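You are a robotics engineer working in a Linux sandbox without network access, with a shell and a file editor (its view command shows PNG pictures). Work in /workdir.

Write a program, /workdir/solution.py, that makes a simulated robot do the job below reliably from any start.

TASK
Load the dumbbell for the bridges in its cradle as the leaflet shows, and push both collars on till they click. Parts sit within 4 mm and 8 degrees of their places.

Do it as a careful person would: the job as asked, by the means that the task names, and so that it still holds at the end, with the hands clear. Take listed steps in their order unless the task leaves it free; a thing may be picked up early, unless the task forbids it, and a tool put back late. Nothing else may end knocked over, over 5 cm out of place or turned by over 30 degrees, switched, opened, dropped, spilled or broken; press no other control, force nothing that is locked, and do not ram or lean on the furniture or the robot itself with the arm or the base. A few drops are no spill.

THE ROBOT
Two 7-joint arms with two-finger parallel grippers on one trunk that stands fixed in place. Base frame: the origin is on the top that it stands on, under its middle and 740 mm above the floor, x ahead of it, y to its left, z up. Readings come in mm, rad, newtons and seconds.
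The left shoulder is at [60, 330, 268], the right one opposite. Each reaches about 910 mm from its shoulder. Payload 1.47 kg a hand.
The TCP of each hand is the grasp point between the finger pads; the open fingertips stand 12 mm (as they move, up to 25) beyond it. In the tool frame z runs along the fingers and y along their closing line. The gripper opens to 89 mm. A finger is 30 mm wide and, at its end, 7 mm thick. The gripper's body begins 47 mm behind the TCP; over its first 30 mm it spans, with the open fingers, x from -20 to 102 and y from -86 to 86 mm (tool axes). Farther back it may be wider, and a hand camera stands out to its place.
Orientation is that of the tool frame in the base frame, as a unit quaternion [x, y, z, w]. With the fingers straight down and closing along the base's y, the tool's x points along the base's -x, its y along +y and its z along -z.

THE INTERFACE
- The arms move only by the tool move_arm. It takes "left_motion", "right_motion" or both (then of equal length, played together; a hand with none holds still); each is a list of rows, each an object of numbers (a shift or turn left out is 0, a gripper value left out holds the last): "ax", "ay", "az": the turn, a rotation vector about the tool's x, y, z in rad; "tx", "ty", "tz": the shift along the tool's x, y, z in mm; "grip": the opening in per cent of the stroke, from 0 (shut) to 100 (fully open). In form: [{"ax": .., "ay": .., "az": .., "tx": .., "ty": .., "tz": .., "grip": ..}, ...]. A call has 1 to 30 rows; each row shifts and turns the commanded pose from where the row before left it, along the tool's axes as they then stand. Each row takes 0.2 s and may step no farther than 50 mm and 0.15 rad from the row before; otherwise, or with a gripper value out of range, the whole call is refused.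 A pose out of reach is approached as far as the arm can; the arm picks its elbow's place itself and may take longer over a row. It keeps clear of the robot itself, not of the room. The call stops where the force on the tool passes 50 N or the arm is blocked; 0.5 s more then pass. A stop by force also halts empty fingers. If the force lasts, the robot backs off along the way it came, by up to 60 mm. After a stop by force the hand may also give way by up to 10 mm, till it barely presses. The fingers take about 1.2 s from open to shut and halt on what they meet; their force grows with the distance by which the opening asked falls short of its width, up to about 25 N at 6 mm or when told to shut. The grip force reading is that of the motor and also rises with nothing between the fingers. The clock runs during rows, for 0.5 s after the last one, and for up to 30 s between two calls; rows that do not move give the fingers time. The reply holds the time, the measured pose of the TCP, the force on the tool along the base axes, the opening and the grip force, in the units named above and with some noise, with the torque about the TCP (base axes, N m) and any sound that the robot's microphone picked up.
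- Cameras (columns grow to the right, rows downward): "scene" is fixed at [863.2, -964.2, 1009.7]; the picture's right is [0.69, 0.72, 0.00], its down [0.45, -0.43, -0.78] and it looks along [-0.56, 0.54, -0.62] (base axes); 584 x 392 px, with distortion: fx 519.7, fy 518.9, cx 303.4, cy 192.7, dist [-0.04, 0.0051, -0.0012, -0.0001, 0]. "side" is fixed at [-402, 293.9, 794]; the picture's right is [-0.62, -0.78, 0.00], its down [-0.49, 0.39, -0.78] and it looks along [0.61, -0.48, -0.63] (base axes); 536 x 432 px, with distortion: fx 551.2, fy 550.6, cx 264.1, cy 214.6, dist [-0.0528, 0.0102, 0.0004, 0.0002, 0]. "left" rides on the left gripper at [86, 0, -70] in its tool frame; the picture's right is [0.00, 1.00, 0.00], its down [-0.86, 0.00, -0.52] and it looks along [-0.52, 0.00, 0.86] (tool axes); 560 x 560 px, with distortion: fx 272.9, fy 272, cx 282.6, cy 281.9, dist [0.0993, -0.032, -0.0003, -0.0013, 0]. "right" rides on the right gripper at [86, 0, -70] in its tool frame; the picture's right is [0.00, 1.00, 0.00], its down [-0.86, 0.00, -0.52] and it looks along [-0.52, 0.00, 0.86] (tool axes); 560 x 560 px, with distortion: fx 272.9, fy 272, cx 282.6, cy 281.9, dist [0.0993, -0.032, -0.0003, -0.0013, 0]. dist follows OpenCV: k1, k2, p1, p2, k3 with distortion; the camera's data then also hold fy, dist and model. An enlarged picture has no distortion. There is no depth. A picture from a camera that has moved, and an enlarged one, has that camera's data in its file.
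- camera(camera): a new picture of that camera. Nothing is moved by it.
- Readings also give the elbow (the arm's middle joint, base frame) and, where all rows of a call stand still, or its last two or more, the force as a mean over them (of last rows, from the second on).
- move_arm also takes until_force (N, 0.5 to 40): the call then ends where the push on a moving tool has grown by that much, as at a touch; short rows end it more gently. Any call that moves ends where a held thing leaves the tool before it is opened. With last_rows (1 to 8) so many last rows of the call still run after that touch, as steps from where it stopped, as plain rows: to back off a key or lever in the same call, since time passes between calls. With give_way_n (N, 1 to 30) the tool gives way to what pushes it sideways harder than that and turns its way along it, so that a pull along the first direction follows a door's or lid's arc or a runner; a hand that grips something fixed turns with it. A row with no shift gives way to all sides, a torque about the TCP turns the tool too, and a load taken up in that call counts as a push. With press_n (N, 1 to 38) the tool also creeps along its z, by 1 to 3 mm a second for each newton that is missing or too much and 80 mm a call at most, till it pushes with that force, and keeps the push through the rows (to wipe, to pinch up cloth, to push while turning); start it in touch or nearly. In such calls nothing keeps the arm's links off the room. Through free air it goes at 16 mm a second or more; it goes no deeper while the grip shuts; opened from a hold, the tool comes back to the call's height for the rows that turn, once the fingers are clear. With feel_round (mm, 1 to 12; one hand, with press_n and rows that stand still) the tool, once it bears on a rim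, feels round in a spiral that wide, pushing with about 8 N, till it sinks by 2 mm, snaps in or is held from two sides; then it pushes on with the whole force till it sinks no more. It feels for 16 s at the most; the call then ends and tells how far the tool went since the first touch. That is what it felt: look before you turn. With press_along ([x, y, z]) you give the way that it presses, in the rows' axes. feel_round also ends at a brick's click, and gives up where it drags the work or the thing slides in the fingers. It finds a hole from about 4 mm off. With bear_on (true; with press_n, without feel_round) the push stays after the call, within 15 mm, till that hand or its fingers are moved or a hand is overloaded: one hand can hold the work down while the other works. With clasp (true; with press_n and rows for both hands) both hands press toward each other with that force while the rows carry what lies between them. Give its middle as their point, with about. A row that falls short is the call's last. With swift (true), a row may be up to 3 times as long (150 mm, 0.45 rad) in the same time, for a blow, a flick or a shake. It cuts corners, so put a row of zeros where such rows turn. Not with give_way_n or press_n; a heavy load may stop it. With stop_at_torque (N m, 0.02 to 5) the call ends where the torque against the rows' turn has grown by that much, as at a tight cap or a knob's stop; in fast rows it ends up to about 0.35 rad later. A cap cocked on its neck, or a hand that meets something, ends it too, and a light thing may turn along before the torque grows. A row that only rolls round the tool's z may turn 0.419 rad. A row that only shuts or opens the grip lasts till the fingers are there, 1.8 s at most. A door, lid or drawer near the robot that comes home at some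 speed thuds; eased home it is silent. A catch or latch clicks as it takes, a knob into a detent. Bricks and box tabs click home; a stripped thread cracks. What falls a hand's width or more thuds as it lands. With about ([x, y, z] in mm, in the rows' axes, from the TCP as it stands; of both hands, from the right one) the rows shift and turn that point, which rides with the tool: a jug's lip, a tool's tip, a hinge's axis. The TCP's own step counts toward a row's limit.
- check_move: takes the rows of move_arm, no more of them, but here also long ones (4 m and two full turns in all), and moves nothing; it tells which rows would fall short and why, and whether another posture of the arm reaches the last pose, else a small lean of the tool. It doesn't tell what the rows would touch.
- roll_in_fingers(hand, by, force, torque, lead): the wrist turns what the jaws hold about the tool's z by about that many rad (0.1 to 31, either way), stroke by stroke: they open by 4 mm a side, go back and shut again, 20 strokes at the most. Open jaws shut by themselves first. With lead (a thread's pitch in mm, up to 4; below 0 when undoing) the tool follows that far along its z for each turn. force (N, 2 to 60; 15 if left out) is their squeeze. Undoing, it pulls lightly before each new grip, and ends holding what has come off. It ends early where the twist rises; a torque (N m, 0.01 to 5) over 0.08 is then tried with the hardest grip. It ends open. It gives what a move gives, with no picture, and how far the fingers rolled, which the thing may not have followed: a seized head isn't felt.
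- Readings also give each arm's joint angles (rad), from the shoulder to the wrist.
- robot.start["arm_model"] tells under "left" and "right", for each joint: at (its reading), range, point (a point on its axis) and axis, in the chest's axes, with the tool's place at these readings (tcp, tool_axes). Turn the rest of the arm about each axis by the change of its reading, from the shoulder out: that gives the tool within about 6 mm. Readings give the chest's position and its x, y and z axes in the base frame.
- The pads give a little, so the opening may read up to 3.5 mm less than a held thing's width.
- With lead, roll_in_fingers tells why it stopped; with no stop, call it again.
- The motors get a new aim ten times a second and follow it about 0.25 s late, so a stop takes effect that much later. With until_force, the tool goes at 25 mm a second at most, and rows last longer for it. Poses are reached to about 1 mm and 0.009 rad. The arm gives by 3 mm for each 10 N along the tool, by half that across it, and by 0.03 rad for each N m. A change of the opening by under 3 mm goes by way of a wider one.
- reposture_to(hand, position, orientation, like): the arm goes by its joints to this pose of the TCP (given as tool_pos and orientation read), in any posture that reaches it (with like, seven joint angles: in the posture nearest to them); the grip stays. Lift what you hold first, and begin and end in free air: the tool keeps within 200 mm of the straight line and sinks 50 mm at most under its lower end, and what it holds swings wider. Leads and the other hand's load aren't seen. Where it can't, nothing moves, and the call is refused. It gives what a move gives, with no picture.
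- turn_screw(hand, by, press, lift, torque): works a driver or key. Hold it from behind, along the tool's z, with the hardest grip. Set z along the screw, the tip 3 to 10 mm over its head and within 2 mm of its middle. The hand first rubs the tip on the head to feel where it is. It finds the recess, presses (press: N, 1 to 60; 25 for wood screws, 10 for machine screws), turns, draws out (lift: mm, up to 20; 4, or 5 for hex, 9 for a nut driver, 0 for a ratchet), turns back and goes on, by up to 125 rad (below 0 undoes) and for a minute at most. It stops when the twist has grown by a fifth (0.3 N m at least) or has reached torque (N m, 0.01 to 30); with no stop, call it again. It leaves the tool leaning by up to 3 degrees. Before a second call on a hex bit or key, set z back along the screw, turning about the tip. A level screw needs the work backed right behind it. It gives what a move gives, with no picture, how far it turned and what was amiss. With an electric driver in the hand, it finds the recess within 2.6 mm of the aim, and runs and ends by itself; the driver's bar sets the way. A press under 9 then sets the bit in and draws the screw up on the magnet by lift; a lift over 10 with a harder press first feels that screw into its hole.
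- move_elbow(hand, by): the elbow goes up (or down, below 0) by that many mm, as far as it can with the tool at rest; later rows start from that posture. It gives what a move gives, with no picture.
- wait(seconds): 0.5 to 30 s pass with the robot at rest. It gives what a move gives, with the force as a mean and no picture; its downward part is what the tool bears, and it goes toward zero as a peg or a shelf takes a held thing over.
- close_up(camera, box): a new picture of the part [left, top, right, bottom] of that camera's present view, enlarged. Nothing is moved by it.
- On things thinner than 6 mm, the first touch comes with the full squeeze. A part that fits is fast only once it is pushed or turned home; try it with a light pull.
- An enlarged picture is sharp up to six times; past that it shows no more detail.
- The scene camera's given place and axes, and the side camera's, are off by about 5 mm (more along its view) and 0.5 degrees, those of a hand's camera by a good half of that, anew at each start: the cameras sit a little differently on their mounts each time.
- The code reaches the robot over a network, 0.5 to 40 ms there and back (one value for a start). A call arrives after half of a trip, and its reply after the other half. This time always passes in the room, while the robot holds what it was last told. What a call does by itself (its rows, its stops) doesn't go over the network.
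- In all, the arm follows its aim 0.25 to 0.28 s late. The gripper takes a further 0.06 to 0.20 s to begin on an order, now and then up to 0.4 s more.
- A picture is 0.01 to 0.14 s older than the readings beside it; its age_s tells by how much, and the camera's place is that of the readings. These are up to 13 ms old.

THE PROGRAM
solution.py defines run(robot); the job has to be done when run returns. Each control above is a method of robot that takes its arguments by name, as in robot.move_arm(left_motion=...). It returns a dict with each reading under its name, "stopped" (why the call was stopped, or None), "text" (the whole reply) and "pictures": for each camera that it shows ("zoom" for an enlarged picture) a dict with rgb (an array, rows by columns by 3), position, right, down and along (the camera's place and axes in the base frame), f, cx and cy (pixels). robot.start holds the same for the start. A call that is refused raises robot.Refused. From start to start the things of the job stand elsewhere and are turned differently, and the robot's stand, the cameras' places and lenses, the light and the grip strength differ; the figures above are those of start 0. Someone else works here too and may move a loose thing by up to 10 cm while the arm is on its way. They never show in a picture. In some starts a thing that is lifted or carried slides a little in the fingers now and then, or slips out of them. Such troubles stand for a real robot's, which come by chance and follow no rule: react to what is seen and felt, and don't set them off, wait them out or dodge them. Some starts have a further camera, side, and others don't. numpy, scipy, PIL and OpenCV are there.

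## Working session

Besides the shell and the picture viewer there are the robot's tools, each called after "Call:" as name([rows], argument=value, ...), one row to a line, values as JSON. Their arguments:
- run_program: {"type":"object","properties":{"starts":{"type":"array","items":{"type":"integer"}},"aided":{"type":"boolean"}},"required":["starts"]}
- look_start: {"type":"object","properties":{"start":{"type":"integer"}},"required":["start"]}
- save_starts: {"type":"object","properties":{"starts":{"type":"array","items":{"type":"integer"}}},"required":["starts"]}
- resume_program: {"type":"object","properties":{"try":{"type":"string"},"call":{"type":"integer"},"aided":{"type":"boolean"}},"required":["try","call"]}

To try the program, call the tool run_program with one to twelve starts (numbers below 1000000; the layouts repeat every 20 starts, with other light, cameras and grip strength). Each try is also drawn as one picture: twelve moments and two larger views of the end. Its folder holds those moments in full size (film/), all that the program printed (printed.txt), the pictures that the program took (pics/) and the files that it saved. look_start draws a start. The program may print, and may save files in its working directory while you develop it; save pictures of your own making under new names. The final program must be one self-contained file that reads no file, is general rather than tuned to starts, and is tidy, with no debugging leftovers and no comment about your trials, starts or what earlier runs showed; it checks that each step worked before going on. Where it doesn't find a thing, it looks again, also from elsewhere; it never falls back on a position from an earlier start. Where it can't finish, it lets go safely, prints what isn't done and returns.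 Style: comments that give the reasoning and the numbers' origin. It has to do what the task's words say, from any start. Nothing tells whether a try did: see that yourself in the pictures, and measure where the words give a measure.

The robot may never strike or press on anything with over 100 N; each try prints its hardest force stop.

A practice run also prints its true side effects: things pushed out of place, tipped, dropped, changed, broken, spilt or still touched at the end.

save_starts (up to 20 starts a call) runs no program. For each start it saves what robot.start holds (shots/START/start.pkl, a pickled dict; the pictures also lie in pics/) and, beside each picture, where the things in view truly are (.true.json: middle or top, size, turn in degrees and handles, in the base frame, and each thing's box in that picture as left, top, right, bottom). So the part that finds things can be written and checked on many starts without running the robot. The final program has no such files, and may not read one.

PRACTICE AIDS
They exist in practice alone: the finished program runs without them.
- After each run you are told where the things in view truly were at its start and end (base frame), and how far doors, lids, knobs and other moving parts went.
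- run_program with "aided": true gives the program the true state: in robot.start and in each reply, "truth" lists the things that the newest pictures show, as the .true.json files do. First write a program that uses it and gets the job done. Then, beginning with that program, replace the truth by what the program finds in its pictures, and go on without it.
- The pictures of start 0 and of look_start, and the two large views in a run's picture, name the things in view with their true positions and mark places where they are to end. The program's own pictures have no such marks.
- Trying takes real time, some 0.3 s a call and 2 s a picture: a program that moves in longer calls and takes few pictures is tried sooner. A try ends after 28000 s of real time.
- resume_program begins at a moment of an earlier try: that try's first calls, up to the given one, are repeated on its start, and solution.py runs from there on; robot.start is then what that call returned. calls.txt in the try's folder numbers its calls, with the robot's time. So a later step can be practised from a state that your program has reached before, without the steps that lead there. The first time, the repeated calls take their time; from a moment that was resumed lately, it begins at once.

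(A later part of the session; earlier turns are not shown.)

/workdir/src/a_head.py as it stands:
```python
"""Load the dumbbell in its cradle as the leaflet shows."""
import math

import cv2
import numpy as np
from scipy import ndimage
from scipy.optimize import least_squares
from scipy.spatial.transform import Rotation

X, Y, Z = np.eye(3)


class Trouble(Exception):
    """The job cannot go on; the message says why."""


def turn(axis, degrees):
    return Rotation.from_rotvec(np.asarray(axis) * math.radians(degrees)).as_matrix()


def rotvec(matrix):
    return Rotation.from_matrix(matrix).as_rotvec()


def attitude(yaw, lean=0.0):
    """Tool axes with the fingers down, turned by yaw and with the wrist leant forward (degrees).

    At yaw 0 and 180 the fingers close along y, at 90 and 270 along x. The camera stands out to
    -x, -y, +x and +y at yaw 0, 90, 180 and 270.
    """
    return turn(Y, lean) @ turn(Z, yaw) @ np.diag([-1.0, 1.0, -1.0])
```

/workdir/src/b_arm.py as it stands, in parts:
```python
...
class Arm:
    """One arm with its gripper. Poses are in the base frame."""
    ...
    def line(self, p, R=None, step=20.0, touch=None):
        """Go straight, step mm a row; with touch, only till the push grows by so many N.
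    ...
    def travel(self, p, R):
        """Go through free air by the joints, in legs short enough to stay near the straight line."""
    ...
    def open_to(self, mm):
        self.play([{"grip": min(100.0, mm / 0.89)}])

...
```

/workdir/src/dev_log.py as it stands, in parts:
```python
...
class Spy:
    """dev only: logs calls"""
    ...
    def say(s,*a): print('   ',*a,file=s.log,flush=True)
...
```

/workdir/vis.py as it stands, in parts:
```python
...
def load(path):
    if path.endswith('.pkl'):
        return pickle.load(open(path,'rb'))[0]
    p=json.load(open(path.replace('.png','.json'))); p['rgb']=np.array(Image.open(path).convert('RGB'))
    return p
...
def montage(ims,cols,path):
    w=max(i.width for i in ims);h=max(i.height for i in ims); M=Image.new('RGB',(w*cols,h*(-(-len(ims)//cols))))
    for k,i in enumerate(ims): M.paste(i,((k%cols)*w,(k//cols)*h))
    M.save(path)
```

```bash
cd /workdir; cut -c1-250 runs/008_start1/log.txt | head -120
```

```text
    y0 -50
1 1s move l [319.2, -25.1, 377.3] F [-0.4, -0.4, -0.6] M [-0.04, -0.01, 0.02] w 52.2 q [ 1.08 -0.12 -0.13  1.74 -0.02  1.52 -2.19] W367  
2 3s repo l [279.5, -50.0, 263.2] F [0.2, -0.8, 0.4] M [0.03, 0.02, 0.0] w 52.2 q [ 0.95 -0.12  0.1   2.07  0.01  1.19 -1.34] W356  
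3 5s repo l [239.5, -73.9, 149.6] F [-0.1, -0.2, -0.1] M [-0.02, 0.0, -0.03] w 52.2 q [ 0.96  0.01  0.19  2.27 -0.    0.87 -0.45] W313  
4 6s move l [240.0, -74.1, 69.3] F [0.2, 0.1, 0.1] M [0.02, 0.0, 0.04] w 52.2 q [ 0.96  0.18  0.19  2.33 -0.06  0.64 -0.41] W274  
5 7s move l [239.7, -73.9, 69.4] F [0.7, -0.5, -0.1] M [0.03, 0.0, 0.0] w 52.2 q [ 0.96  0.18  0.19  2.34 -0.06  0.64 -0.41] W275  
6 8s move l [240.6, -74.3, 70.8] F [0.5, 1.0, 0.6] M [-0.02, 0.0, 0.02] w 52.2 q [ 0.96  0.18  0.19  2.33 -0.05  0.64 -0.41] W275  
7 9s move l [238.9, -73.5, 69.3] F [-0.3, 0.2, 0.4] M [-0.04, -0.01, 0.02] w 52.2 q [ 0.96  0.18  0.19  2.34 -0.06  0.63 -0.41] W275  
8 9s move l [240.5, -74.4, 71.5] F [0.1, -0.2, -0.4] M [0.02, -0.01, 0.02] w 52.2 q [ 0.96  0.17  0.19  2.33 -0.05  0.64 -0.41] W276  
9 10s move l [239.7, -73.7, 70.3] F [0.2, 0.0, -0.2] M [0.0, -0.02, -0.01] w 52.2 q [ 0.96  0.17  0.19  2.34 -0.06  0.64 -0.41] W276  
10 11s move l [239.8, -73.7, 70.4] F [-0.9, -0.1, 0.8] M [0.0, -0.02, 0.04] w 52.2 q [ 0.96  0.17  0.19  2.34 -0.05  0.64 -0.41] W276  
11 13s move l [240.0, -74.9, 28.6] F [-0.1, 0.4, -0.1] M [-0.01, 0.0, 0.0] w 52.2 q [ 0.96  0.28  0.18  2.34 -0.1   0.52 -0.38] W251  
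12 14s move l [240.1, -74.6, 28.3] F [-0.1, -1.6, 0.8] M [0.38, -0.02, 0.0] w 29.4 q [ 0.96  0.28  0.18  2.35 -0.1   0.52 -0.38] W252  
13 16s wait l [239.9, -74.6, 28.2] F [0.7, -1.1, -0.2] M [0.01, 0.02, -0.05] w 29.4 q [ 0.96  0.28  0.18  2.35 -0.1   0.52 -0.38] W252  
    g [-0.59 -0.09  8.2 ]
14 18s move l [239.3, -73.7, 113.6] F [0.8, 0.1, -6.5] M [0.0, 0.02, 0.02] w 29.4 q [ 0.94  0.08  0.22  2.31 -0.02  0.76 -0.44] W298  
15 19s wait l [239.3, -73.9, 113.1] F [-0.1, -0.2, -7.7] M [0.0, -0.02, -0.04] w 29.4 q [ 0.94  0.08  0.22  2.31 -0.02  0.76 -0.44] W297  
16 22s move l [125.0, -50.0, 113.4] F [-0.2, 0.4, -7.0] M [0.0, 0.0, 0.02] w 29.4 q [ 1.01 -0.07  0.32  2.47  0.27  0.8  -0.44] W317  
17 23s move l [127.1, -50.7, 106.9] F [0.1, -0.1, -8.1] M [0.0, 0.0, 0.01] w 29.4 q [ 1.   -0.05  0.32  2.47  0.27  0.78 -0.44] W312  
18 24s move l [125.4, -51.6, 105.9] F [0.0, -0.3, -7.3] M [-0.01, 0.0, 0.01] w 29.4 q [ 1.01 -0.04  0.32  2.47  0.27  0.78 -0.44] W310  
19 24s move l [126.8, -50.5, 105.7] F [1.0, 0.5, -8.1] M [-0.04, -0.01, -0.01] w 29.4 q [ 1.01 -0.05  0.32  2.48  0.27  0.78 -0.45] W312  
20 27s move l [127.1, -50.1, 69.3] F [0.2, -0.4, -6.0] M [-0.06, 0.01, 0.01] w 29.4 q [ 1.    0.04  0.33  2.5   0.26  0.65 -0.45] W288 stopped in row 11 (left hand): UNTIL; the commanded pose now lies on the row's line, as far along as the tool  
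21 28s wait l [127.0, -50.2, 69.4] F [-0.5, 0.1, -6.3] M [-0.03, 0.02, 0.02] w 29.4 q [ 1.    0.04  0.33  2.5   0.26  0.65 -0.45] W288  
    bar [125.66 -49.61  61.31]
22 29s move l [127.1, -50.4, 69.5] F [0.3, 0.1, -0.8] M [0.0, -0.01, 0.01] w 42.0 q [ 1.    0.04  0.33  2.5   0.26  0.65 -0.45] W288  
23 31s wait l [127.0, -50.2, 69.4] F [-0.4, 0.6, -0.2] M [0.01, 0.03, 0.01] w 42.0 q [ 1.    0.04  0.33  2.5   0.26  0.65 -0.45] W288  
24 33s move l [146.8, -49.7, 178.0] F [-0.5, -0.4, -1.4] M [-0.04, -0.02, -0.02] w 42.0 q [ 0.96 -0.17  0.29  2.37  0.26  1.01 -0.47] W349  
25 camera {'camera': 'scene'}
    T [('dumbbell', 126, -50, 62, 180, 90)]
26 35s repo l [199.6, 43.5, 176.8] F [0.4, 0.0, -0.3] M [0.01, -0.01, 0.01] w 42.0 q [ 0.16 -0.47  0.76  2.5   0.53  1.24 -0.2 ] W362  
27 36s repo l [252.3, 135.8, 176.8] F [0.0, 0.2, -0.5] M [0.01, -0.02, -0.01] w 42.0 q [-0.19 -0.52  0.74  2.52  0.5   1.4   0.24] W344  
28 38s move l [252.3, 135.8, 176.7] F [-0.9, 0.6, -1.0] M [0.05, 0.03, 0.0] w 29.9 q [-0.19 -0.52  0.74  2.52  0.49  1.4   0.24] W344  
29 38s move l [251.4, 136.3, 137.1] F [0.2, -0.6, -0.6] M [-0.01, 0.01, -0.02] w 29.9 q [-0.2  -0.45  0.8   2.59  0.51  1.25  0.24] W343  
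30 39s move l [252.3, 136.0, 137.4] F [0.5, -1.1, -0.1] M [0.01, -0.02, -0.04] w 29.9 q [-0.2  -0.44  0.8   2.59  0.51  1.25  0.24] W343  
31 40s move l [252.3, 136.0, 136.1] F [-0.9, -0.7, 0.6] M [0.01, -0.04, 0.0] w 29.9 q [-0.2  -0.44  0.8   2.59  0.51  1.25  0.24] W343  
32 41s move l [252.4, 135.8, 137.4] F [0.8, -0.5, -0.6] M [-0.01, 0.0, 0.0] w 29.9 q [-0.2  -0.45  0.8   2.59  0.51  1.25  0.24] W343  
33 41s move l [251.6, 136.2, 137.3] F [0.1, 0.2, 0.1] M [0.01, -0.01, 0.02] w 29.9 q [-0.2  -0.45  0.8   2.6   0.51  1.25  0.24] W343  
34 42s move l [251.6, 136.2, 137.3] F [0.5, 0.5, -0.3] M [0.01, 0.0, 0.02] w 29.9 q [-0.2  -0.45  0.8   2.59  0.51  1.25  0.24] W343  
35 43s move l [252.3, 136.0, 137.2] F [0.6, 0.5, -0.2] M [0.01, 0.0, -0.02] w 29.9 q [-0.2  -0.44  0.8   2.59  0.51  1.25  0.24] W343  
36 45s move l [252.4, 136.3, 97.7] F [0.0, 0.4, -1.2] M [0.0, 0.03, 0.0] w 29.9 q [-0.22 -0.33  0.87  2.64  0.5   1.09  0.26] W344  
37 46s move l [252.4, 136.3, 97.7] F [0.1, -0.8, -0.6] M [0.02, 0.0, 0.03] w 10.7 q [-0.22 -0.33  0.87  2.64  0.5   1.09  0.26] W344  
38 48s wait l [252.4, 136.3, 97.7] F [0.8, -0.8, 0.0] M [-0.02, 0.01, 0.0] w 10.7 q [-0.22 -0.33  0.87  2.64  0.5   1.09  0.26] W344  
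    g [11.27  0.   43.48]
39 close_up {'camera': 'left', 'box': [150, 150, 410, 410]}
40 49s move l [251.8, 136.7, 127.6] F [0.3, 0.0, -4.5] M [-0.02, -0.03, 0.02] w 10.7 q [-0.19 -0.42  0.81  2.61  0.51  1.21  0.25] W344  
41 50s wait l [251.9, 136.7, 127.4] F [0.2, 0.0, -5.6] M [-0.01, -0.06, -0.01] w 10.7 q [-0.19 -0.42  0.81  2.61  0.51  1.21  0.25] W344  
42 52s move l [251.4, 97.5, 127.2] F [0.3, 0.5, -5.1] M [-0.01, -0.02, -0.01] w 10.7 q [-0.21 -0.34  0.91  2.54  0.51  1.18  0.35] W339  
43 55s move l [129.9, 96.3, 106.1] F [0.2, 0.0, -4.9] M [-0.02, -0.03, 0.0] w 10.7 q [ 0.15 -0.69  0.9   2.8   0.83  1.26  0.4 ] W358  
44 56s move l [129.0, 93.5, 106.9] F [0.1, 0.7, -4.8] M [-0.02, -0.03, -0.02] w 10.7 q [ 0.15 -0.69  0.9   2.79  0.84  1.26  0.41] W357  
45 56s move l [129.8, 92.1, 106.1] F [0.3, 0.1, -4.6] M [0.01, -0.03, -0.01] w 10.7 q [ 0.14 -0.68  0.91  2.79  0.83  1.25  0.41] W355  
46 57s move l [130.4, 93.1, 106.6] F [-0.4, -0.5, -4.6] M [0.01, 0.0, 0.04] w 10.7 q [ 0.14 -0.69  0.9   2.79  0.83  1.25  0.41] W356  
47 58s move l [128.6, 93.9, 106.0] F [-0.1, -0.2, -4.9] M [-0.05, -0.03, -0.01] w 10.7 q [ 0.15 -0.69  0.9   2.79  0.84  1.25  0.41] W357  
48 59s move l [129.1, 92.4, 106.4] F [0.5, 0.4, -4.4] M [-0.02, -0.02, -0.01] w 10.7 q [ 0.15 -0.69  0.91  2.79  0.84  1.25  0.41] W356  
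49 60s move l [128.9, 92.6, 106.2] F [0.1, 0.0, -4.6] M [0.02, -0.04, 0.03] w 10.7 q [ 0.15 -0.69  0.91  2.79  0.84  1.25  0.41] W356  
50 close_up {'camera': 'left', 'box': [150, 150, 410, 410]}
51 camera {'camera': 'scene'}
    T [('dumbbell', 126, -50, 62, 180, 90), ('large', 124, 92, 61, -172, 90)]
52 64s move l [128.9, 28.1, 106.5] F [0.3, -1.0, -4.7] M [0.01, -0.07, 0.02] w 10.7 q [ 0.02 -0.49  1.11  2.62  0.83  1.14  0.53] W322  
53 65s wait l [128.9, 28.3, 106.4] F [0.1, -0.2, -5.1] M [0.01, -0.01, -0.03] w 10.7 q [ 0.02 -0.49  1.11  2.62  0.83  1.14  0.53] W322  
54 camera {'camera': 'scene'}
    T [('dumbbell', 125, -50, 62, -179, 90), ('large', 124, 28, 62, -172, 90)]
55 66s move l [128.9, 28.9, 106.1] F [0.0, 1.5, -1.4] M [0.06, -0.01, 0.03] w 18.9 q [ 0.02 -0.49  1.11  2.62  0.82  1.14  0.54] W321  
56 68s move l [154.7, 28.8, 176.7] F [-0.3, 0.8, 0.0] M [0.02, -0.05, 0.0] w 18.9 q [ 0.04 -0.57  0.92  2.49  0.71  1.37  0.55] W342  
57 71s repo l [175.9, 78.0, 170.1] F [0.2, 0.5, -0.5] M [-0.04, -0.02, 0.03] w 18.9 q [ 0.03 -0.52  0.78  2.55  0.63  1.42  2.  ] W355  
58 72s move l [175.8, 77.9, 170.1] F [0.1, 0.5, 1.0] M [0.0, 0.01, -0.01] w 34.2 q [ 0.03 -0.52  0.78  2.55  0.63  1.42  2.  ] W355  
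59 73s move l [150.5, 78.0, 115.3] F [0.9, -1.1, 0.5] M [0.01, -0.02, -0.02] w 34.2 q [ 0.06 -0.47  0.88  2.68  0.72  1.24  1.99] W346  
60 74s move l [150.0, 77.4, 116.0] F [0.1, -0.2, 0.4] M [0.03, -0.03, -0.04] w 34.2 q [ 0.07 -0.48  0.88  2.67  0.72  1.24  2.  ] W347  
61 75s move l [150.5, 78.3, 116.3] F [0.3, -0.4, 0.2] M [-0.04, 0.01, 0.03] w 34.2 q [ 0.07 -0.48  0.87  2.68  0.72  1.24  1.99] W347  
62 75s move l [150.5, 78.2, 116.3] F [0.5, 0.4, -0.1] M [-0.01, -0.01, 0.02] w 34.2 q [ 0.07 -0.48  0.87  2.68  0.72  1.24  1.99] W347  
63 78s move l [131.8, 78.2, 74.3] F [0.0, -0.5, -0.3] M [-0.02, 0.02, 0.04] w 34.2 q [ 0.07 -0.38  0.98  2.75  0.79  1.07  1.99] W335  
64 81s move l [130.7, 39.8, 73.1] F [-0.2, 2.0, 0.9] M [0.0, 0.0, -0.01] w 34.2 q [ 0.02 -0.23  1.08  2.65  0.73  0.98  2.1 ] W322 stopped in row 12 (left hand): UNTIL; the commanded pose now lies on the row's line, as far along as the tool  
65 82s wait l [130.6, 39.9, 73.1] F [0.8, 1.3, 0.8] M [-0.03, 0.01, -0.03] w 34.2 q [ 0.02 -0.23  1.08  2.65  0.73  0.98  2.1 ] W322  
66 camera {'camera': 'scene'}
    T [('dumbbell', 125, -52, 62, 180, 90), ('large', 125, 19, 61, 153, 91)]
67 83s move l [130.5, 54.5, 73.3] F [-0.6, -0.3, 0.6] M [-0.01, 0.02, 0.0] w 34.2 q [ 0.05 -0.29  1.04  2.69  0.77  1.01  2.06] W327  
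68 84s move l [177.3, 55.5, 173.0] F [0.1, -0.2, 0.0] M [0.02, -0.02, 0.01] w 34.2 q [ 0.03 -0.46  0.82  2.49  0.63  1.39  2.06] W351  
69 87s repo l [238.8, 132.5, 217.1] F [-0.4, 0.7, 0.0] M [-0.02, 0.03, 0.01] w 34.2 q [-0.17 -0.69  0.69  2.5   0.54  1.52  1.  ] W342  
70 89s repo l [300.5, 210.1, 260.0] F [-0.5, -0.2, -0.1] M [0.0, 0.03, -0.01] w 34.2 q [-0.26 -0.69  0.51  2.44  0.34  1.51  0.07] W346  
71 91s repo r [343.2, -417.2, 248.4] F [1.1, 0.2, -0.9] M [0.01, -0.01, 0.02] w 88.9 q [-0.32 -0.53  0.01  2.46  0.02  1.32  1.8 ] W346  
72 92s repo r [297.0, -326.7, 212.8] F [-0.1, 0.3, -0.4] M [0.03, 0.02, -0.02] w 88.9 q [-0.01 -0.64 -0.02  2.62  0.04  1.37  1.03] W346  
73 94s repo r [250.5, -235.3, 176.9] F [0.0, 0.3, 0.2] M [-0.03, 0.02, -0.01] w 88.9 q [ 0.35 -0.56 -0.01  2.68  0.11  1.37  0.3 ] W346  
74 96s move r [250.7, -236.2, 176.8] F [-0.2, 0.8, 1.4] M [0.03, 0.0, 0.03] w 30.1 q [ 0.35 -0.57 -0.01  2.68  0.11  1.37  0.3 ] W346  
75 97s move r [250.5, -236.2, 137.5] F [0.6, 0.2, -0.1] M [-0.03, 0.03, 0.0] w 30.1 q [ 0.35 -0.5  -0.01  2.75  0.12  1.23  0.28] W346  
76 98s move r [251.2, -235.6, 137.4] F [-0.6, -0.5, -0.3] M [0.01, 0.01, 0.01] w 30.1 q [ 0.35 -0.5  -0.01  2.75  0.12  1.22  0.28] W346  
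77 98s move r [251.3, -235.8, 137.4] F [-0.3, -0.3, 0.1] M [-0.01, 0.02, 0.04] w 30.1 q [ 0.35 -0.5  -0.01  2.75  0.12  1.22  0.28] W346  
78 99s move r [249.9, -236.2, 137.2] F [-0.1, -0.3, -0.3] M [0.04, -0.04, 0.02] w 30.1 q [ 0.35 -0.51 -0.01  2.76  0.12  1.22  0.28] W346  
79 100s move r [251.5, -235.7, 135.9] F [-0.9, -0.5, 1.0] M [-0.02, -0.01, -0.01] w 30.1 q [ 0.35 -0.5  -0.01  2.76  0.12  1.22  0.28] W346  
80 100s move r [251.4, -235.7, 137.1] F [0.2, 0.4, -0.9] M [0.03, -0.01, -0.01] w 30.1 q [ 0.35 -0.5  -0.01  2.75  0.12  1.22  0.28] W346  
81 101s move r [250.1, -236.4, 137.0] F [1.0, 0.3, -0.2] M [0.0, -0.01, -0.04] w 30.1 q [ 0.35 -0.5  -0.01  2.76  0.12  1.22  0.28] W346  
82 103s move r [251.4, -236.0, 97.2] F [0.3, 0.3, 0.1] M [0.03, 0.0, 0.0] w 30.1 q [ 0.35 -0.4  -0.01  2.81  0.13  1.06  0.26] W346  
83 105s move r [251.4, -236.0, 97.2] F [-0.2, 0.1, -0.6] M [0.04, -0.01, 0.0] w 11.0 q [ 0.35 -0.4  -0.01  2.81  0.13  1.06  0.26] W346  
84 106s wait r [251.4, -236.0, 97.2] F [0.4, 0.7, 1.8] M [-0.01, 0.01, 0.0] w 11.0 q [ 0.35 -0.4  -0.01  2.81  0.13  1.06  0.26] W346  
    g [11.09  0.   43.01]
85 close_up {'camera': 'right', 'box': [150, 150, 410, 410]}
86 108s move r [250.1, -236.5, 128.0] F [-0.8, 0.7, -5.1] M [0.01, -0.03, 0.03] w 11.0 q [ 0.34 -0.49 -0.    2.77  0.12  1.19  0.28] W346  
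87 109s wait r [249.9, -236.5, 127.6] F [0.2, 0.1, -5.4] M [0.0, -0.01, 0.03] w 11.0 q [ 0.34 -0.48 -0.    2.77  0.12  1.19  0.28] W346  
88 110s move r [249.8, -196.9, 128.5] F [0.4, -1.2, -4.5] M [-0.03, -0.01, -0.02] w 11.0 q [ 0.41 -0.42  0.06  2.73  0.19  1.16  0.35] W346  
89 113s move r [129.2, -195.6, 106.4] F [0.3, -0.2, -5.2] M [0.0, -0.07, -0.01] w 11.0 q [ 0.59 -0.89  0.19  3.06  0.39  1.26  0.52] W346  
90 114s move r [129.6, -193.2, 106.1] F [0.2, -0.2, -5.0] M [0.03, -0.02, 0.01] w 11.0 q [ 0.59 -0.87  0.2   3.06  0.39  1.25  0.52] W346  
91 close_up {'camera': 'right', 'box': [150, 150, 410, 410]}
92 camera {'camera': 'scene'}
    T [('dumbbell', 125, -52, 62, 180, 90), ('large', 125, 19, 61, -180, 90), ('large', 126, -193, 62, -179, 90)]
93 118s move r [130.1, -129.5, 105.0] F [-0.3, -1.0, -4.0] M [-0.05, 0.0, -0.03] w 11.0 q [ 0.67 -0.6   0.32  2.92  0.51  1.09  0.61] W346  
94 119s wait r [130.2, -129.5, 105.0] F [-0.2, -1.7, -4.7] M [-0.1, 0.04, -0.01] w 11.0 q [ 0.67 -0.6   0.32  2.92  0.51  1.09  0.61] W346  
95 camera {'camera': 'scene'}
    T [('dumbbell', 125, -52, 62, -180, 90), ('large', 125, 19, 61, -180, 90), ('large', 126, -130, 61, -177, 90)]
96 121s move r [130.3, -129.2, 105.5] F [-0.1, -1.7, -1.0] M [-0.1, 0.0, -0.01] w 18.6 q [ 0.67 -0.6   0.32  2.91  0.51  1.09  0.61] W346  
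97 123s move r [155.9, -129.3, 175.9] F [-0.5, 0.3, 0.6] M [0.01, 0.0, -0.01] w 18.6 q [ 0.6  -0.68  0.23  2.75  0.4   1.34  0.62] W346  
98 125s repo r [175.5, -178.2, 170.2] F [-0.3, 0.4, 0.9] M [0.01, -0.01, -0.01] w 18.6 q [ 0.62 -0.65  0.    2.77  0.25  1.4   2.1 ] W346  
99 126s move r [175.5, -178.3, 170.2] F [0.1, -0.3, 0.0] M [-0.01, 0.01, 0.02] w 33.9 q [ 0.62 -0.65  0.    2.77  0.25  1.4   2.1 ] W346  
100 128s move r [150.0, -178.3, 114.6] F [0.0, 0.4, 0.0] M [0.01, 0.02, -0.03] w 33.9 q [ 0.65 -0.63  0.05  2.93  0.32  1.22  2.09] W346  
101 128s move r [149.9, -178.0, 116.4] F [0.5, -0.1, -0.1] M [0.01, -0.03, 0.01] w 33.9 q [ 0.65 -0.64  0.05  2.92  0.32  1.22  2.09] W346  
102 129s move r [150.3, -177.9, 116.1] F [0.1, -0.2, -0.4] M [0.0, -0.01, -0.01] w 33.9 q [ 0.65 -0.64  0.05  2.92  0.32  1.22  2.09] W346  
103 132s move r [131.4, -178.1, 73.5] F [0.0, -0.2, 0.1] M [-0.02, 0.04, -0.03] w 33.9 q [ 0.69 -0.56  0.09  3.02  0.4   1.04  2.07] W346  
104 135s move r [129.7, -140.0, 73.1] F [0.3, -1.1, -0.3] M [0.03, 0.0, 0.01] w 33.9 q [ 0.76 -0.43  0.15  2.94  0.49  0.98  2.12] W346 stopped in row 12 (right hand): UNTIL; the commanded pose now lies on the row's line, as far along as the tool 
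105 136s wait r [130.7, -140.2, 73.9] F [0.5, -0.2, 0.1] M [-0.01, -0.02, -0.03] w 33.9 q [ 0.76 -0.43  0.15  2.94  0.48  0.98  2.12] W346  
106 camera {'camera': 'scene'}
    T [('dumbbell', 125, -48, 62, -180, 90), ('large', 125, 23, 61, -180, 90), ('large', 125, -119, 61, -180, 90)]
107 137s move r [130.1, -154.3, 74.0] F [-0.3, -0.2, 0.2] M [-0.01, 0.01, 0.0] w 33.9 q [ 0.73 -0.48  0.14  2.98  0.46  1.    2.1 ] W346  
108 138s move r [177.8, -155.4, 173.1] F [-0.1, 0.4, 1.3] M [-0.03, 0.03, 0.03] w 33.9 q [ 0.61 -0.59  0.06  2.72  0.3   1.37  2.12] W346  
```

```bash
cd /workdir; cut -c1-300 runs/008_start1/log.txt | tail -95 | grep -v "^right_\|^left_\|^chest"
```

```text
287 close_up {'camera': 'left', 'box': [150, 200, 410, 460]}
288 360s move l [243.8, 279.1, 78.6] F [-0.5, -0.5, -0.5] M [0.01, 0.0, 0.0] w 43.0 q [-0.15 -0.79  0.52  3.07  0.48  0.95  1.47] W355  
289 361s wait l [243.9, 279.0, 78.5] F [-0.3, -1.1, 0.2] M [0.03, 0.05, 0.02] w 43.0 q [-0.15 -0.79  0.52  3.07  0.48  0.95  1.47] W355  
290 363s repo l [242.8, 179.4, 90.2] F [0.4, -0.1, -0.8] M [-0.02, 0.05, 0.0] w 43.0 q [-0.1  -0.5   0.72  2.81  0.53  1.03  1.74] W353  
291 364s repo l [219.9, 106.4, 77.6] F [-1.0, 1.1, -0.2] M [0.0, 0.02, -0.05] w 43.0 q [ 0.47 -0.13  0.28  2.65  0.39  0.98  2.04] W373  
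292 367s move l [131.8, 105.1, 75.5] F [0.5, 0.1, 0.2] M [-0.02, -0.01, -0.05] w 43.0 q [ 0.61 -0.34  0.39  2.84  0.6   0.97  2.1 ] W390  
293 368s move l [132.5, 102.7, 76.6] F [0.4, 0.4, -0.1] M [0.0, 0.01, -0.01] w 43.0 q [ 0.61 -0.33  0.39  2.84  0.59  0.98  2.1 ] W389  
294 close_up {'camera': 'left', 'box': [150, 200, 410, 460]}
295 camera {'camera': 'scene'}
    T [('dumbbell', 124, -48, 62, 180, 90), ('large', 124, 22, 61, 180, 90), ('large', 124, 33, 61, 180, 90), ('small', 124, 43, 61, 180, 90), ('large', 124, -119, 61, -180, 90), ('large', 124, -130, 61, 180, 90), ('small', 124, -140, 61, 1, 90), ('lock', 126, 98, 62, 0, 90)]
296 370s move l [132.1, 84.9, 76.9] F [-2.7, 0.4, -1.8] M [0.05, 0.02, 0.02] w 43.0 q [ 0.61 -0.28  0.41  2.79  0.6   0.96  2.13] W376  
    .002, -0.088, -0.002]
left joints allow a turn about the tool's z of: [5.411, -1.222]
297 372s wait l [132.1, 84.8, 76.9] F [-0.6, 1.5, -1.8] M [0.02, 0.05, -0.04] w 43.0 q [ 0.61 -0.28  0.41  2.79  0.6   0.96  2.13] W376  
298 camera {'camera': 'scene'}
    T [('dumbbell', 124, -48, 62, 180, 90), ('large', 125, 22, 61, 180, 90), ('large', 125, 33, 61, 180, 90), ('small', 125, 43, 61, 180, 90), ('large', 124, -119, 61, 180, 90), ('large', 124, -130, 61, 180, 90), ('small', 124, -140, 61, 0, 90), ('lock', 125, 80, 62, 0, 90)]
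299 374s move l [132.2, 70.5, 77.2] F [0.3, 1.2, -4.3] M [0.04, -0.02, -0.02] w 43.0 q [ 0.62 -0.24  0.43  2.75  0.6   0.94  2.16] W367  
    -0.002, -0.088, -0.002]
left joints allow a turn about the tool's z of: [5.236, -0.873]
300 375s wait l [132.2, 70.5, 77.2] F [0.2, 0.6, -3.7] M [0.03, -0.06, -0.01] w 43.0 q [ 0.62 -0.24  0.43  2.75  0.6   0.94  2.16] W367  
301 camera {'camera': 'scene'}
    T [('dumbbell', 125, -48, 62, 180, 90), ('large', 125, 22, 61, 180, 90), ('large', 125, 33, 61, 180, 90), ('small', 125, 43, 61, 180, 90), ('large', 124, -119, 61, 180, 90), ('large', 124, -130, 61, 180, 90), ('small', 124, -140, 61, 0, 90), ('lock', 125, 66, 62, 0, 90)]
302 376s move l [132.3, 64.1, 76.4] F [-0.3, 4.9, -0.4] M [-0.05, 0.01, -0.09] w 43.0 q [ 0.62 -0.21  0.44  2.73  0.59  0.93  2.17] W362  ['heard: snap']
     -0.002]
left joints allow a turn about the tool's z of: [5.236, -0.873]
heard: snap
303 378s wait l [132.3, 64.1, 76.4] F [0.5, 4.7, -0.7] M [-0.05, 0.04, -0.1] w 43.0 q [ 0.62 -0.21  0.44  2.73  0.59  0.93  2.17] W362  
304 camera {'camera': 'scene'}
    T [('dumbbell', 125, -48, 62, 180, 90), ('large', 125, 22, 61, 180, 90), ('large', 125, 33, 61, 180, 90), ('small', 125, 43, 61, 180, 90), ('large', 124, -119, 61, 180, 90), ('large', 124, -130, 61, 180, 90), ('small', 124, -140, 61, 0, 90), ('lock', 125, 59, 62, 0, 90)]
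305 379s move l [131.8, 62.3, 76.5] F [0.4, 10.0, 1.3] M [-0.02, 0.13, -0.03] w 43.0 q [ 0.62 -0.2   0.45  2.73  0.59  0.93  2.18] W360  
    2, -0.088, -0.002]
left joints allow a turn about the tool's z of: [5.236, -0.873]
306 380s wait l [131.8, 62.2, 76.5] F [0.7, 10.6, 1.6] M [-0.02, 0.0, -0.08] w 43.0 q [ 0.62 -0.2   0.45  2.72  0.59  0.93  2.18] W360  
307 camera {'camera': 'scene'}
    T [('dumbbell', 124, -50, 62, 180, 90), ('large', 125, 20, 61, 180, 90), ('large', 125, 31, 61, 180, 90), ('small', 125, 41, 61, 180, 90), ('large', 124, -121, 61, 180, 90), ('large', 124, -132, 61, 180, 90), ('small', 124, -142, 61, 0, 90), ('lock', 125, 58, 62, 0, 90)]
308 381s move l [131.7, 60.1, 76.6] F [0.7, 16.5, 4.1] M [0.09, 0.03, -0.07] w 43.0 q [ 0.62 -0.19  0.45  2.72  0.58  0.93  2.19] W358  
    02, -0.088, -0.002]
left joints allow a turn about the tool's z of: [5.236, -0.873]
309 382s wait l [131.7, 60.1, 76.6] F [1.2, 16.1, 3.4] M [0.11, 0.07, -0.03] w 43.0 q [ 0.62 -0.19  0.45  2.71  0.58  0.93  2.19] W358  
310 camera {'camera': 'scene'}
    T [('dumbbell', 124, -52, 62, 180, 90), ('large', 124, 18, 61, 180, 90), ('large', 124, 29, 61, 180, 90), ('small', 125, 40, 61, 180, 90), ('large', 124, -123, 61, 180, 90), ('large', 124, -134, 61, 180, 90), ('small', 124, -144, 61, 0, 90), ('lock', 125, 56, 62, 0, 90)]
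311 383s move l [131.7, 59.9, 76.5] F [0.9, 24.9, 7.3] M [0.23, 0.11, -0.12] w 43.0 q [ 0.62 -0.18  0.45  2.71  0.58  0.94  2.2 ] W356  
    02, -0.088, -0.002]
left joints allow a turn about the tool's z of: [5.236, -0.873]
312 385s wait l [131.7, 59.9, 76.5] F [2.5, 23.4, 6.9] M [0.22, 0.12, -0.08] w 43.0 q [ 0.62 -0.18  0.45  2.71  0.58  0.94  2.2 ] W356  
313 camera {'camera': 'scene'}
    T [('dumbbell', 124, -52, 62, 180, 90), ('large', 124, 18, 61, -180, 90), ('large', 124, 29, 61, -180, 90), ('small', 124, 39, 61, -180, 90), ('large', 124, -123, 61, 180, 90), ('large', 124, -134, 61, 180, 90), ('small', 125, -144, 61, 0, 90), ('lock', 125, 56, 62, 0, 90)]
```

View /workdir/runs/008_start1/film.png

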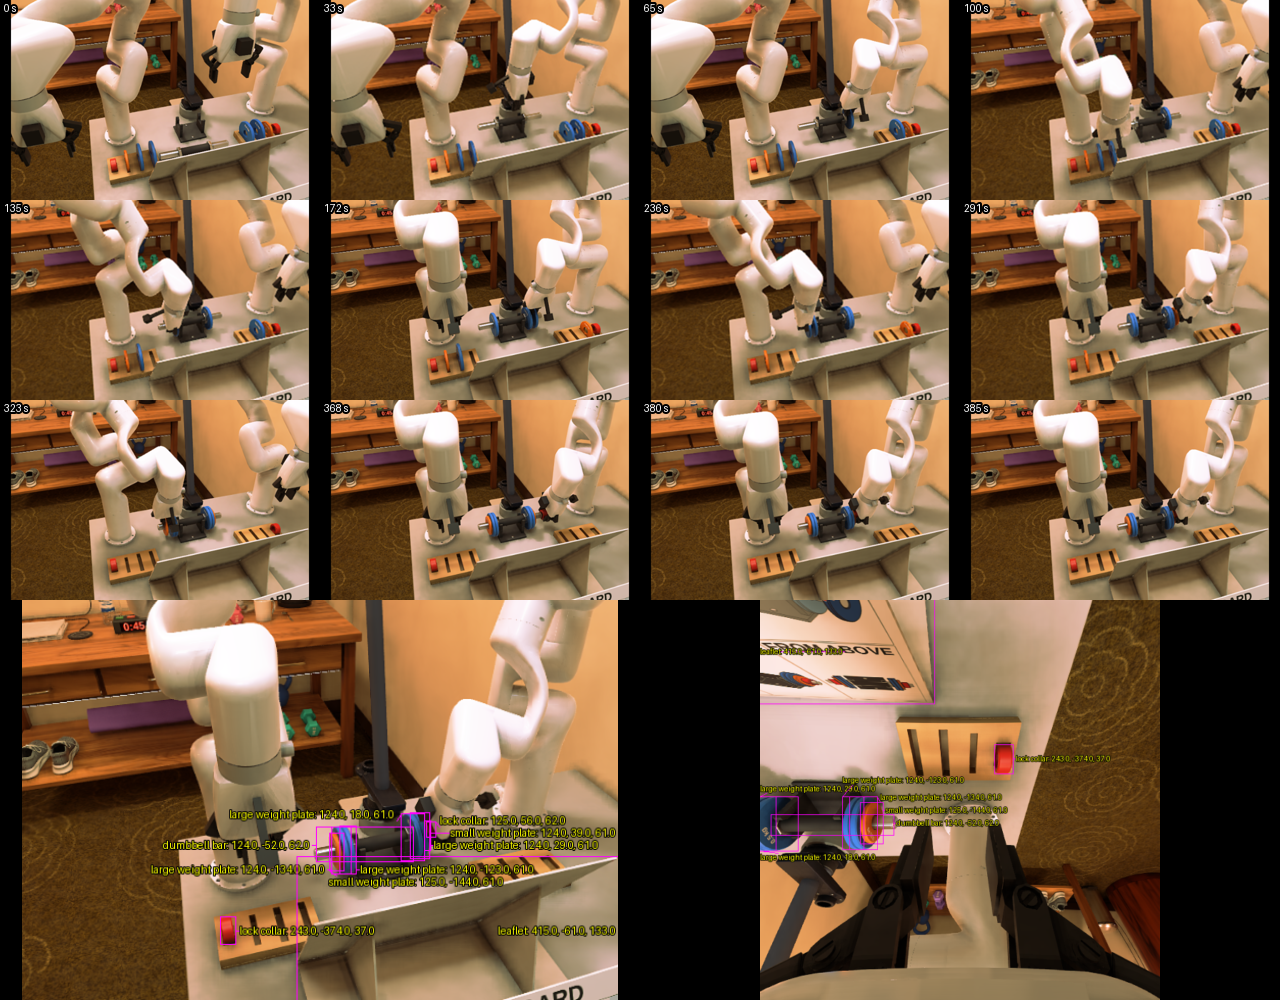

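```bash
cd /workdir; grep -n "heard\|leant" runs/008_start1/log.txt | cut -c1-200; python -c "
from vis import *
ims=[Image.open('shots/%d/pics/000_left.png'%i).resize((280,280)) for i in range(20)]
montage(ims,5,'tmp/a.png')
ims=[Image.open('runs/%s.png'%n) for n in ['004_start1/a0','004_start1/a0z','004_start1/a2z','004_start1/a4z']]
montage(ims,2,'tmp/b.png')
for n in range(10):
    p,r=pickle.load(open('runs/004_start1/a%d.pkl'%n,'rb')); print(n,r['left_tool_pos'],r['left_orientation'],np.round(p['along'],2))
"
```

```text
354:302 376s move l [132.3, 64.1, 76.4] F [-0.3, 4.9, -0.4] M [-0.05, 0.01, -0.09] w 43.0 q [ 0.62 -0.21  0.44  2.73  0.59  0.93  2.17] W362  ['heard: snap']
365:heard: snap
0 [201.3, -50.4, 232.3] [-0.001, 0.991, 0.0, 0.131] [ 0.72  0.   -0.69]
1 [168.3, 20.1, 218.1] [-0.707, 0.708, -0.002, -0.001] [ 0.    0.52 -0.86]
2 [150.7, -47.2, 180.1] [1.0, -0.003, -0.002, -0.003] [-0.52  0.01 -0.85]
3 [150.1, 48.9, 160.4] [1.0, 0.003, 0.002, 0.002] [-0.51 -0.   -0.86]
4 [149.4, 38.9, 159.3] [0.709, 0.705, 0.002, -0.001] [-0.   -0.51 -0.86]
5 [149.9, 60.8, 125.8] [0.688, 0.693, -0.152, 0.15] [ 0.   -0.83 -0.56]
6 [241.1, 274.9, 161.8] [0.706, 0.708, 0.003, -0.001] [ 0.   -0.51 -0.86]
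7 [248.6, 136.0, 169.6] [1.0, -0.001, -0.003, 0.001] [-0.52 -0.   -0.85]
8 [240.8, -72.4, 128.6] [1.0, 0.0, 0.0, 0.0] [-0.52  0.   -0.86]
9 [247.8, 225.1, 171.5] [1.0, 0.0, 0.0, 0.0] [-0.52 -0.   -0.86]
```

View /workdir/tmp/a.png

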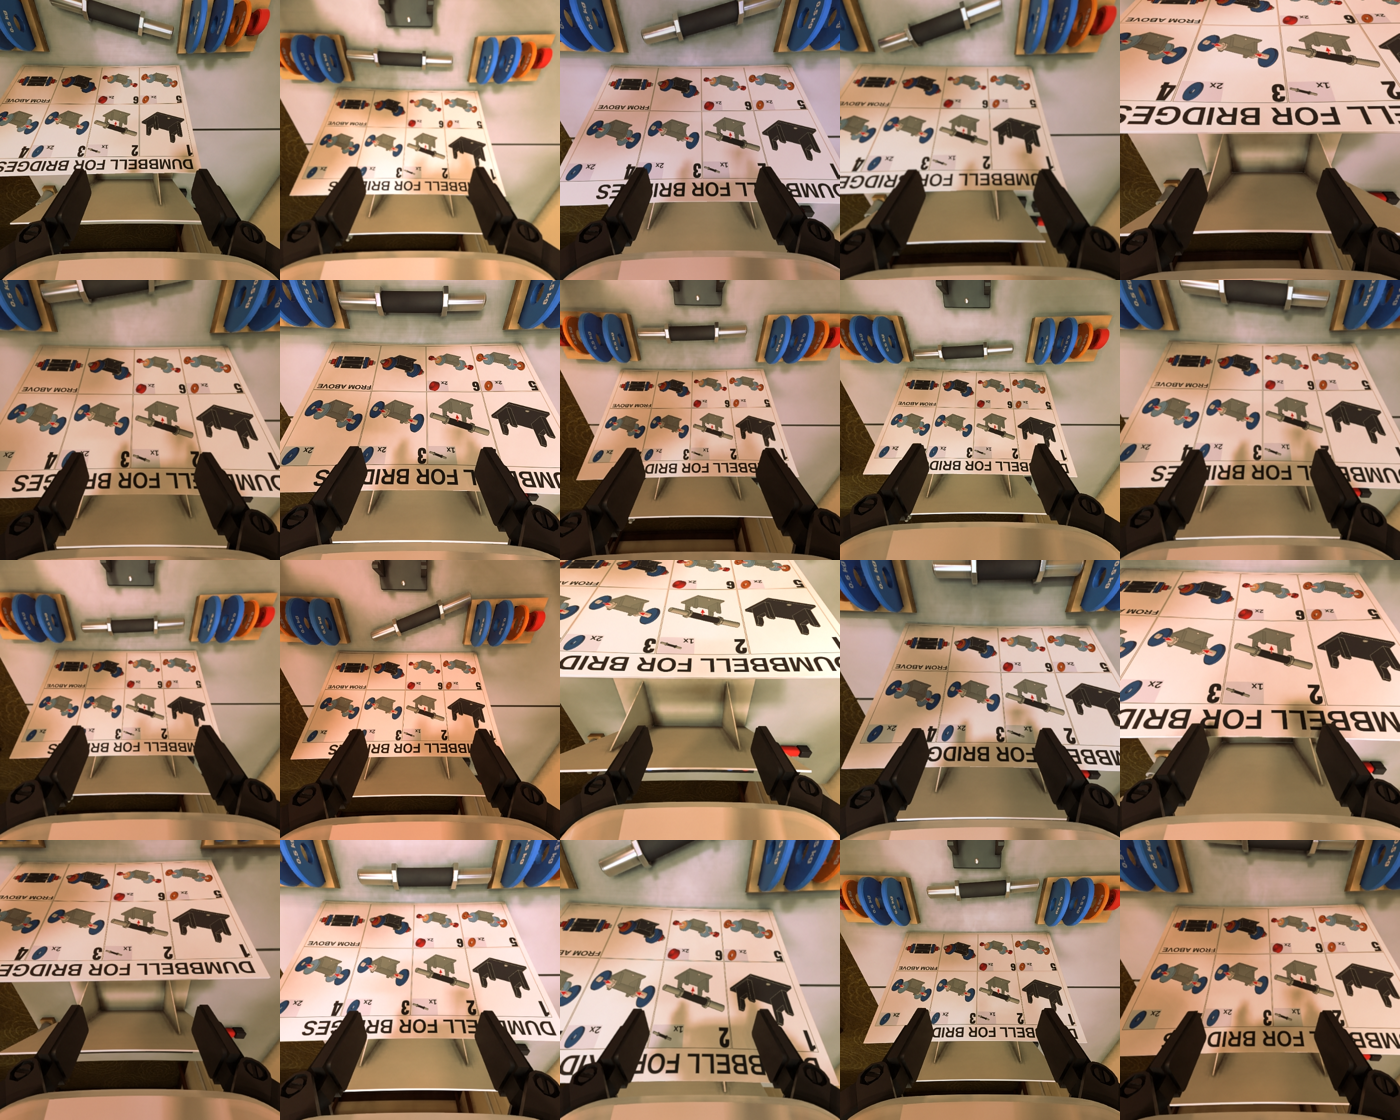

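View /workdir/tmp/b.png

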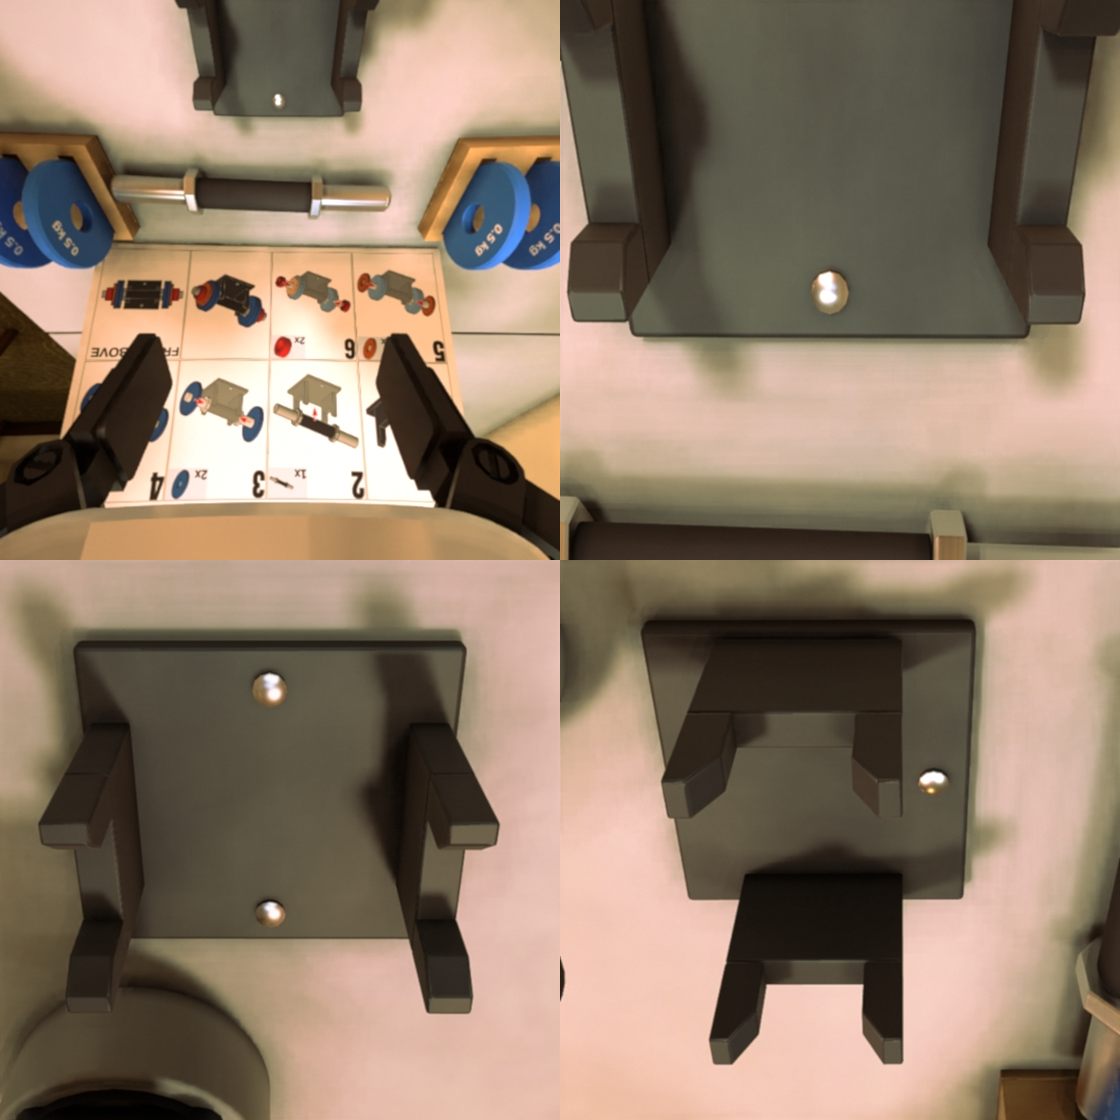

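```bash
cd /workdir; cat > src/t_reach.py <<'E'

def run(robot):
    robot=Spy(robot); L,arm=Arm(robot,'left'),Arm(robot,'right')
    T=robot.start['truth']
    parts=[t for t in T if 'plate' in t['name'] or 'collar' in t['name']]
    y0=round(np.mean([t['centre'][1] for t in parts])/50)*50; robot.say('y0',y0)
    A=np.array([125.,y0,61.5]); s=-1
    L.travel([300,y0+300,300],attitude(180,10))
    def probe(name,p,R,w):
        try:
            arm.travel(np.array([250,y0-100,200]),R)
        except Exception as e:
            robot.say(name,'travel failed',str(e)[:200]); return
        arm.open_to(w)
        arm.line(p+[50,0,35],step=25,touch=None); ok=arm.line(p,step=10,touch=8)
        robot.say('RESULT',name,'miss',arm.p-p,'aerr %.3f'%np.linalg.norm(rotvec(arm.R.T@R)),arm.q,(arm.stopped or '')[:200],[l for l in arm.text.split('\n') if not l.startswith(('left_','right_','time','chest','left joints','right joints','stopped'))])
        arm.aim=(arm.p,arm.R) if np.linalg.norm(arm.p-p)>4 and arm.stopped else arm.aim
        arm.line(p+[60,0,60],step=25)
    for lean in (30,45,60):
        R=attitude(180,lean); probe('plate %d'%lean,A+[0,-142,0]-R@[11,0,43.5],R,11)
    for lean in (30,45,60):
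        R=attitude(90,lean); probe('straddle %d'%lean,A+[0,-135,0]-R@[0,0,14],R,32)
        probe('collar %d'%lean,A+[0,-153,0]-R@[0,0,16],R,44)
E
cat src/a_head.py src/b_arm.py src/dev_model.py src/dev_log.py src/t_reach.py > solution.py; python -c "
from vis import *
a=load('runs/004_start1/a2.pkl');b=load('runs/004_start1/a2z.pkl')
print({k:v for k,v in a.items() if k!='rgb'});print({k:v for k,v in b.items() if k!='rgb'})"
```

```text
{'position': array([237.6, -47.9, 250. ]), 'right': array([-0.  , -1.  , -0.01]), 'down': array([-0.85,  0.  ,  0.52]), 'along': array([-0.52,  0.01, -0.85]), 'f': 272.9, 'cx': 282.6, 'cy': 281.9, 'fy': 272.0, 'dist': array([ 0.1 , -0.03, -0.  , -0.  ,  0.  ]), 'model': 'radial', 'age_s': 0.051}
{'position': array([237.6, -47.9, 250. ]), 'right': array([-0.  , -1.  , -0.01]), 'down': array([-0.85,  0.  ,  0.52]), 'along': array([-0.52,  0.01, -0.85]), 'f': 856.3, 'cx': 269.2, 'cy': 343.6, 'age_s': 0.039}
```

Call:
run_program(starts=[0,3], aided=true)

```text
start 0: the program ran to its end; ended at 84 s after 50 calls; force stops 0; side effects: none; picture: runs/009_start0/film.png
truly, at the start (base frame, mm): dumbbell bar middle [228.0, -86.0, 20.0], turned 168.0 degrees; large weight plate middle [248.0, 86.0, 53.0], turned 180.0 degrees; large weight plate middle [248.0, 132.0, 53.0], turned 180.0 degrees; small weight plate middle [247.0, 178.0, 43.0], turned 180.0 degrees; large weight plate middle [247.0, -286.0, 53.0], turned 180.0 degrees; large weight plate middle [247.0, -332.0, 53.0], turned 180.0 degrees; small weight plate middle [243.0, -378.0, 43.0], turned 0.0 degrees; lock collar middle [243.0, 224.0, 37.0], turned 180.0 degrees; lock collar middle [243.0, -424.0, 37.0], turned 0.0 degrees; leaflet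 middle [419.0, -132.0, 133.0], turned -89.0 degrees; leaflet middle [671.0, -100.0, 133.0], turned 90.0 degrees
truly, at the end (base frame, mm): dumbbell bar middle [228.0, -86.0, 20.0], turned 168.0 degrees; large weight plate middle [248.0, 86.0, 53.0], turned 180.0 degrees; large weight plate middle [248.0, 132.0, 53.0], turned 180.0 degrees; small weight plate middle [247.0, 178.0, 43.0], turned 180.0 degrees; large weight plate middle [247.0, -286.0, 53.0], turned -180.0 degrees; large weight plate middle [247.0, -332.0, 53.0], turned 180.0 degrees; small weight plate middle [243.0, -378.0, 43.0], turned 0.0 degrees; lock collar middle [243.0, 224.0, 37.0], turned 180.0 degrees; lock collar middle [243.0, -424.0, 37.0], turned 0.0 degrees; leaflet middle [430.0, -135.0, 133.0], turned -87.0 degrees

start 3: the program ran to its end; ended at 80 s after 50 calls; force stops 0; side effects: none; picture: runs/009_start3/film.png
truly, at the start (base frame, mm): dumbbell bar middle [248.0, -156.0, 20.0], turned -164.0 degrees; large weight plate middle [248.0, 36.0, 53.0], turned 180.0 degrees; large weight plate middle [248.0, 82.0, 53.0], turned 180.0 degrees; small weight plate middle [247.0, 128.0, 43.0], turned 180.0 degrees; large weight plate middle [247.0, -336.0, 53.0], turned 180.0 degrees; large weight plate middle [247.0, -382.0, 53.0], turned 180.0 degrees; small weight plate middle [243.0, -428.0, 43.0], turned 0.0 degrees; lock collar middle [243.0, 174.0, 37.0], turned 180.0 degrees; lock collar middle [243.0, -474.0, 37.0], turned 0.0 degrees; leaflet middle [416.0, -150.0, 133.0], turned -90.0 degrees; leaflet middle [671.0, -150.0, 133.0], turned 90.0 degrees
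truly, at the end (base frame, mm): dumbbell bar middle [248.0, -156.0, 20.0], turned -164.0 degrees; large weight plate middle [248.0, 36.0, 53.0], turned 180.0 degrees; large weight plate middle [248.0, 82.0, 53.0], turned 180.0 degrees; small weight plate middle [247.0, 128.0, 43.0], turned 180.0 degrees; large weight plate middle [247.0, -336.0, 53.0], turned 180.0 degrees; large weight plate middle [247.0, -382.0, 53.0], turned 180.0 degrees; small weight plate middle [243.0, -428.0, 43.0], turned 0.0 degrees; lock collar middle [243.0, 174.0, 37.0], turned 180.0 degrees; lock collar middle [243.0, -474.0, 37.0], turned 0.0 degrees; leaflet middle [418.0, -151.0, 133.0], turned -90.0 degrees
```

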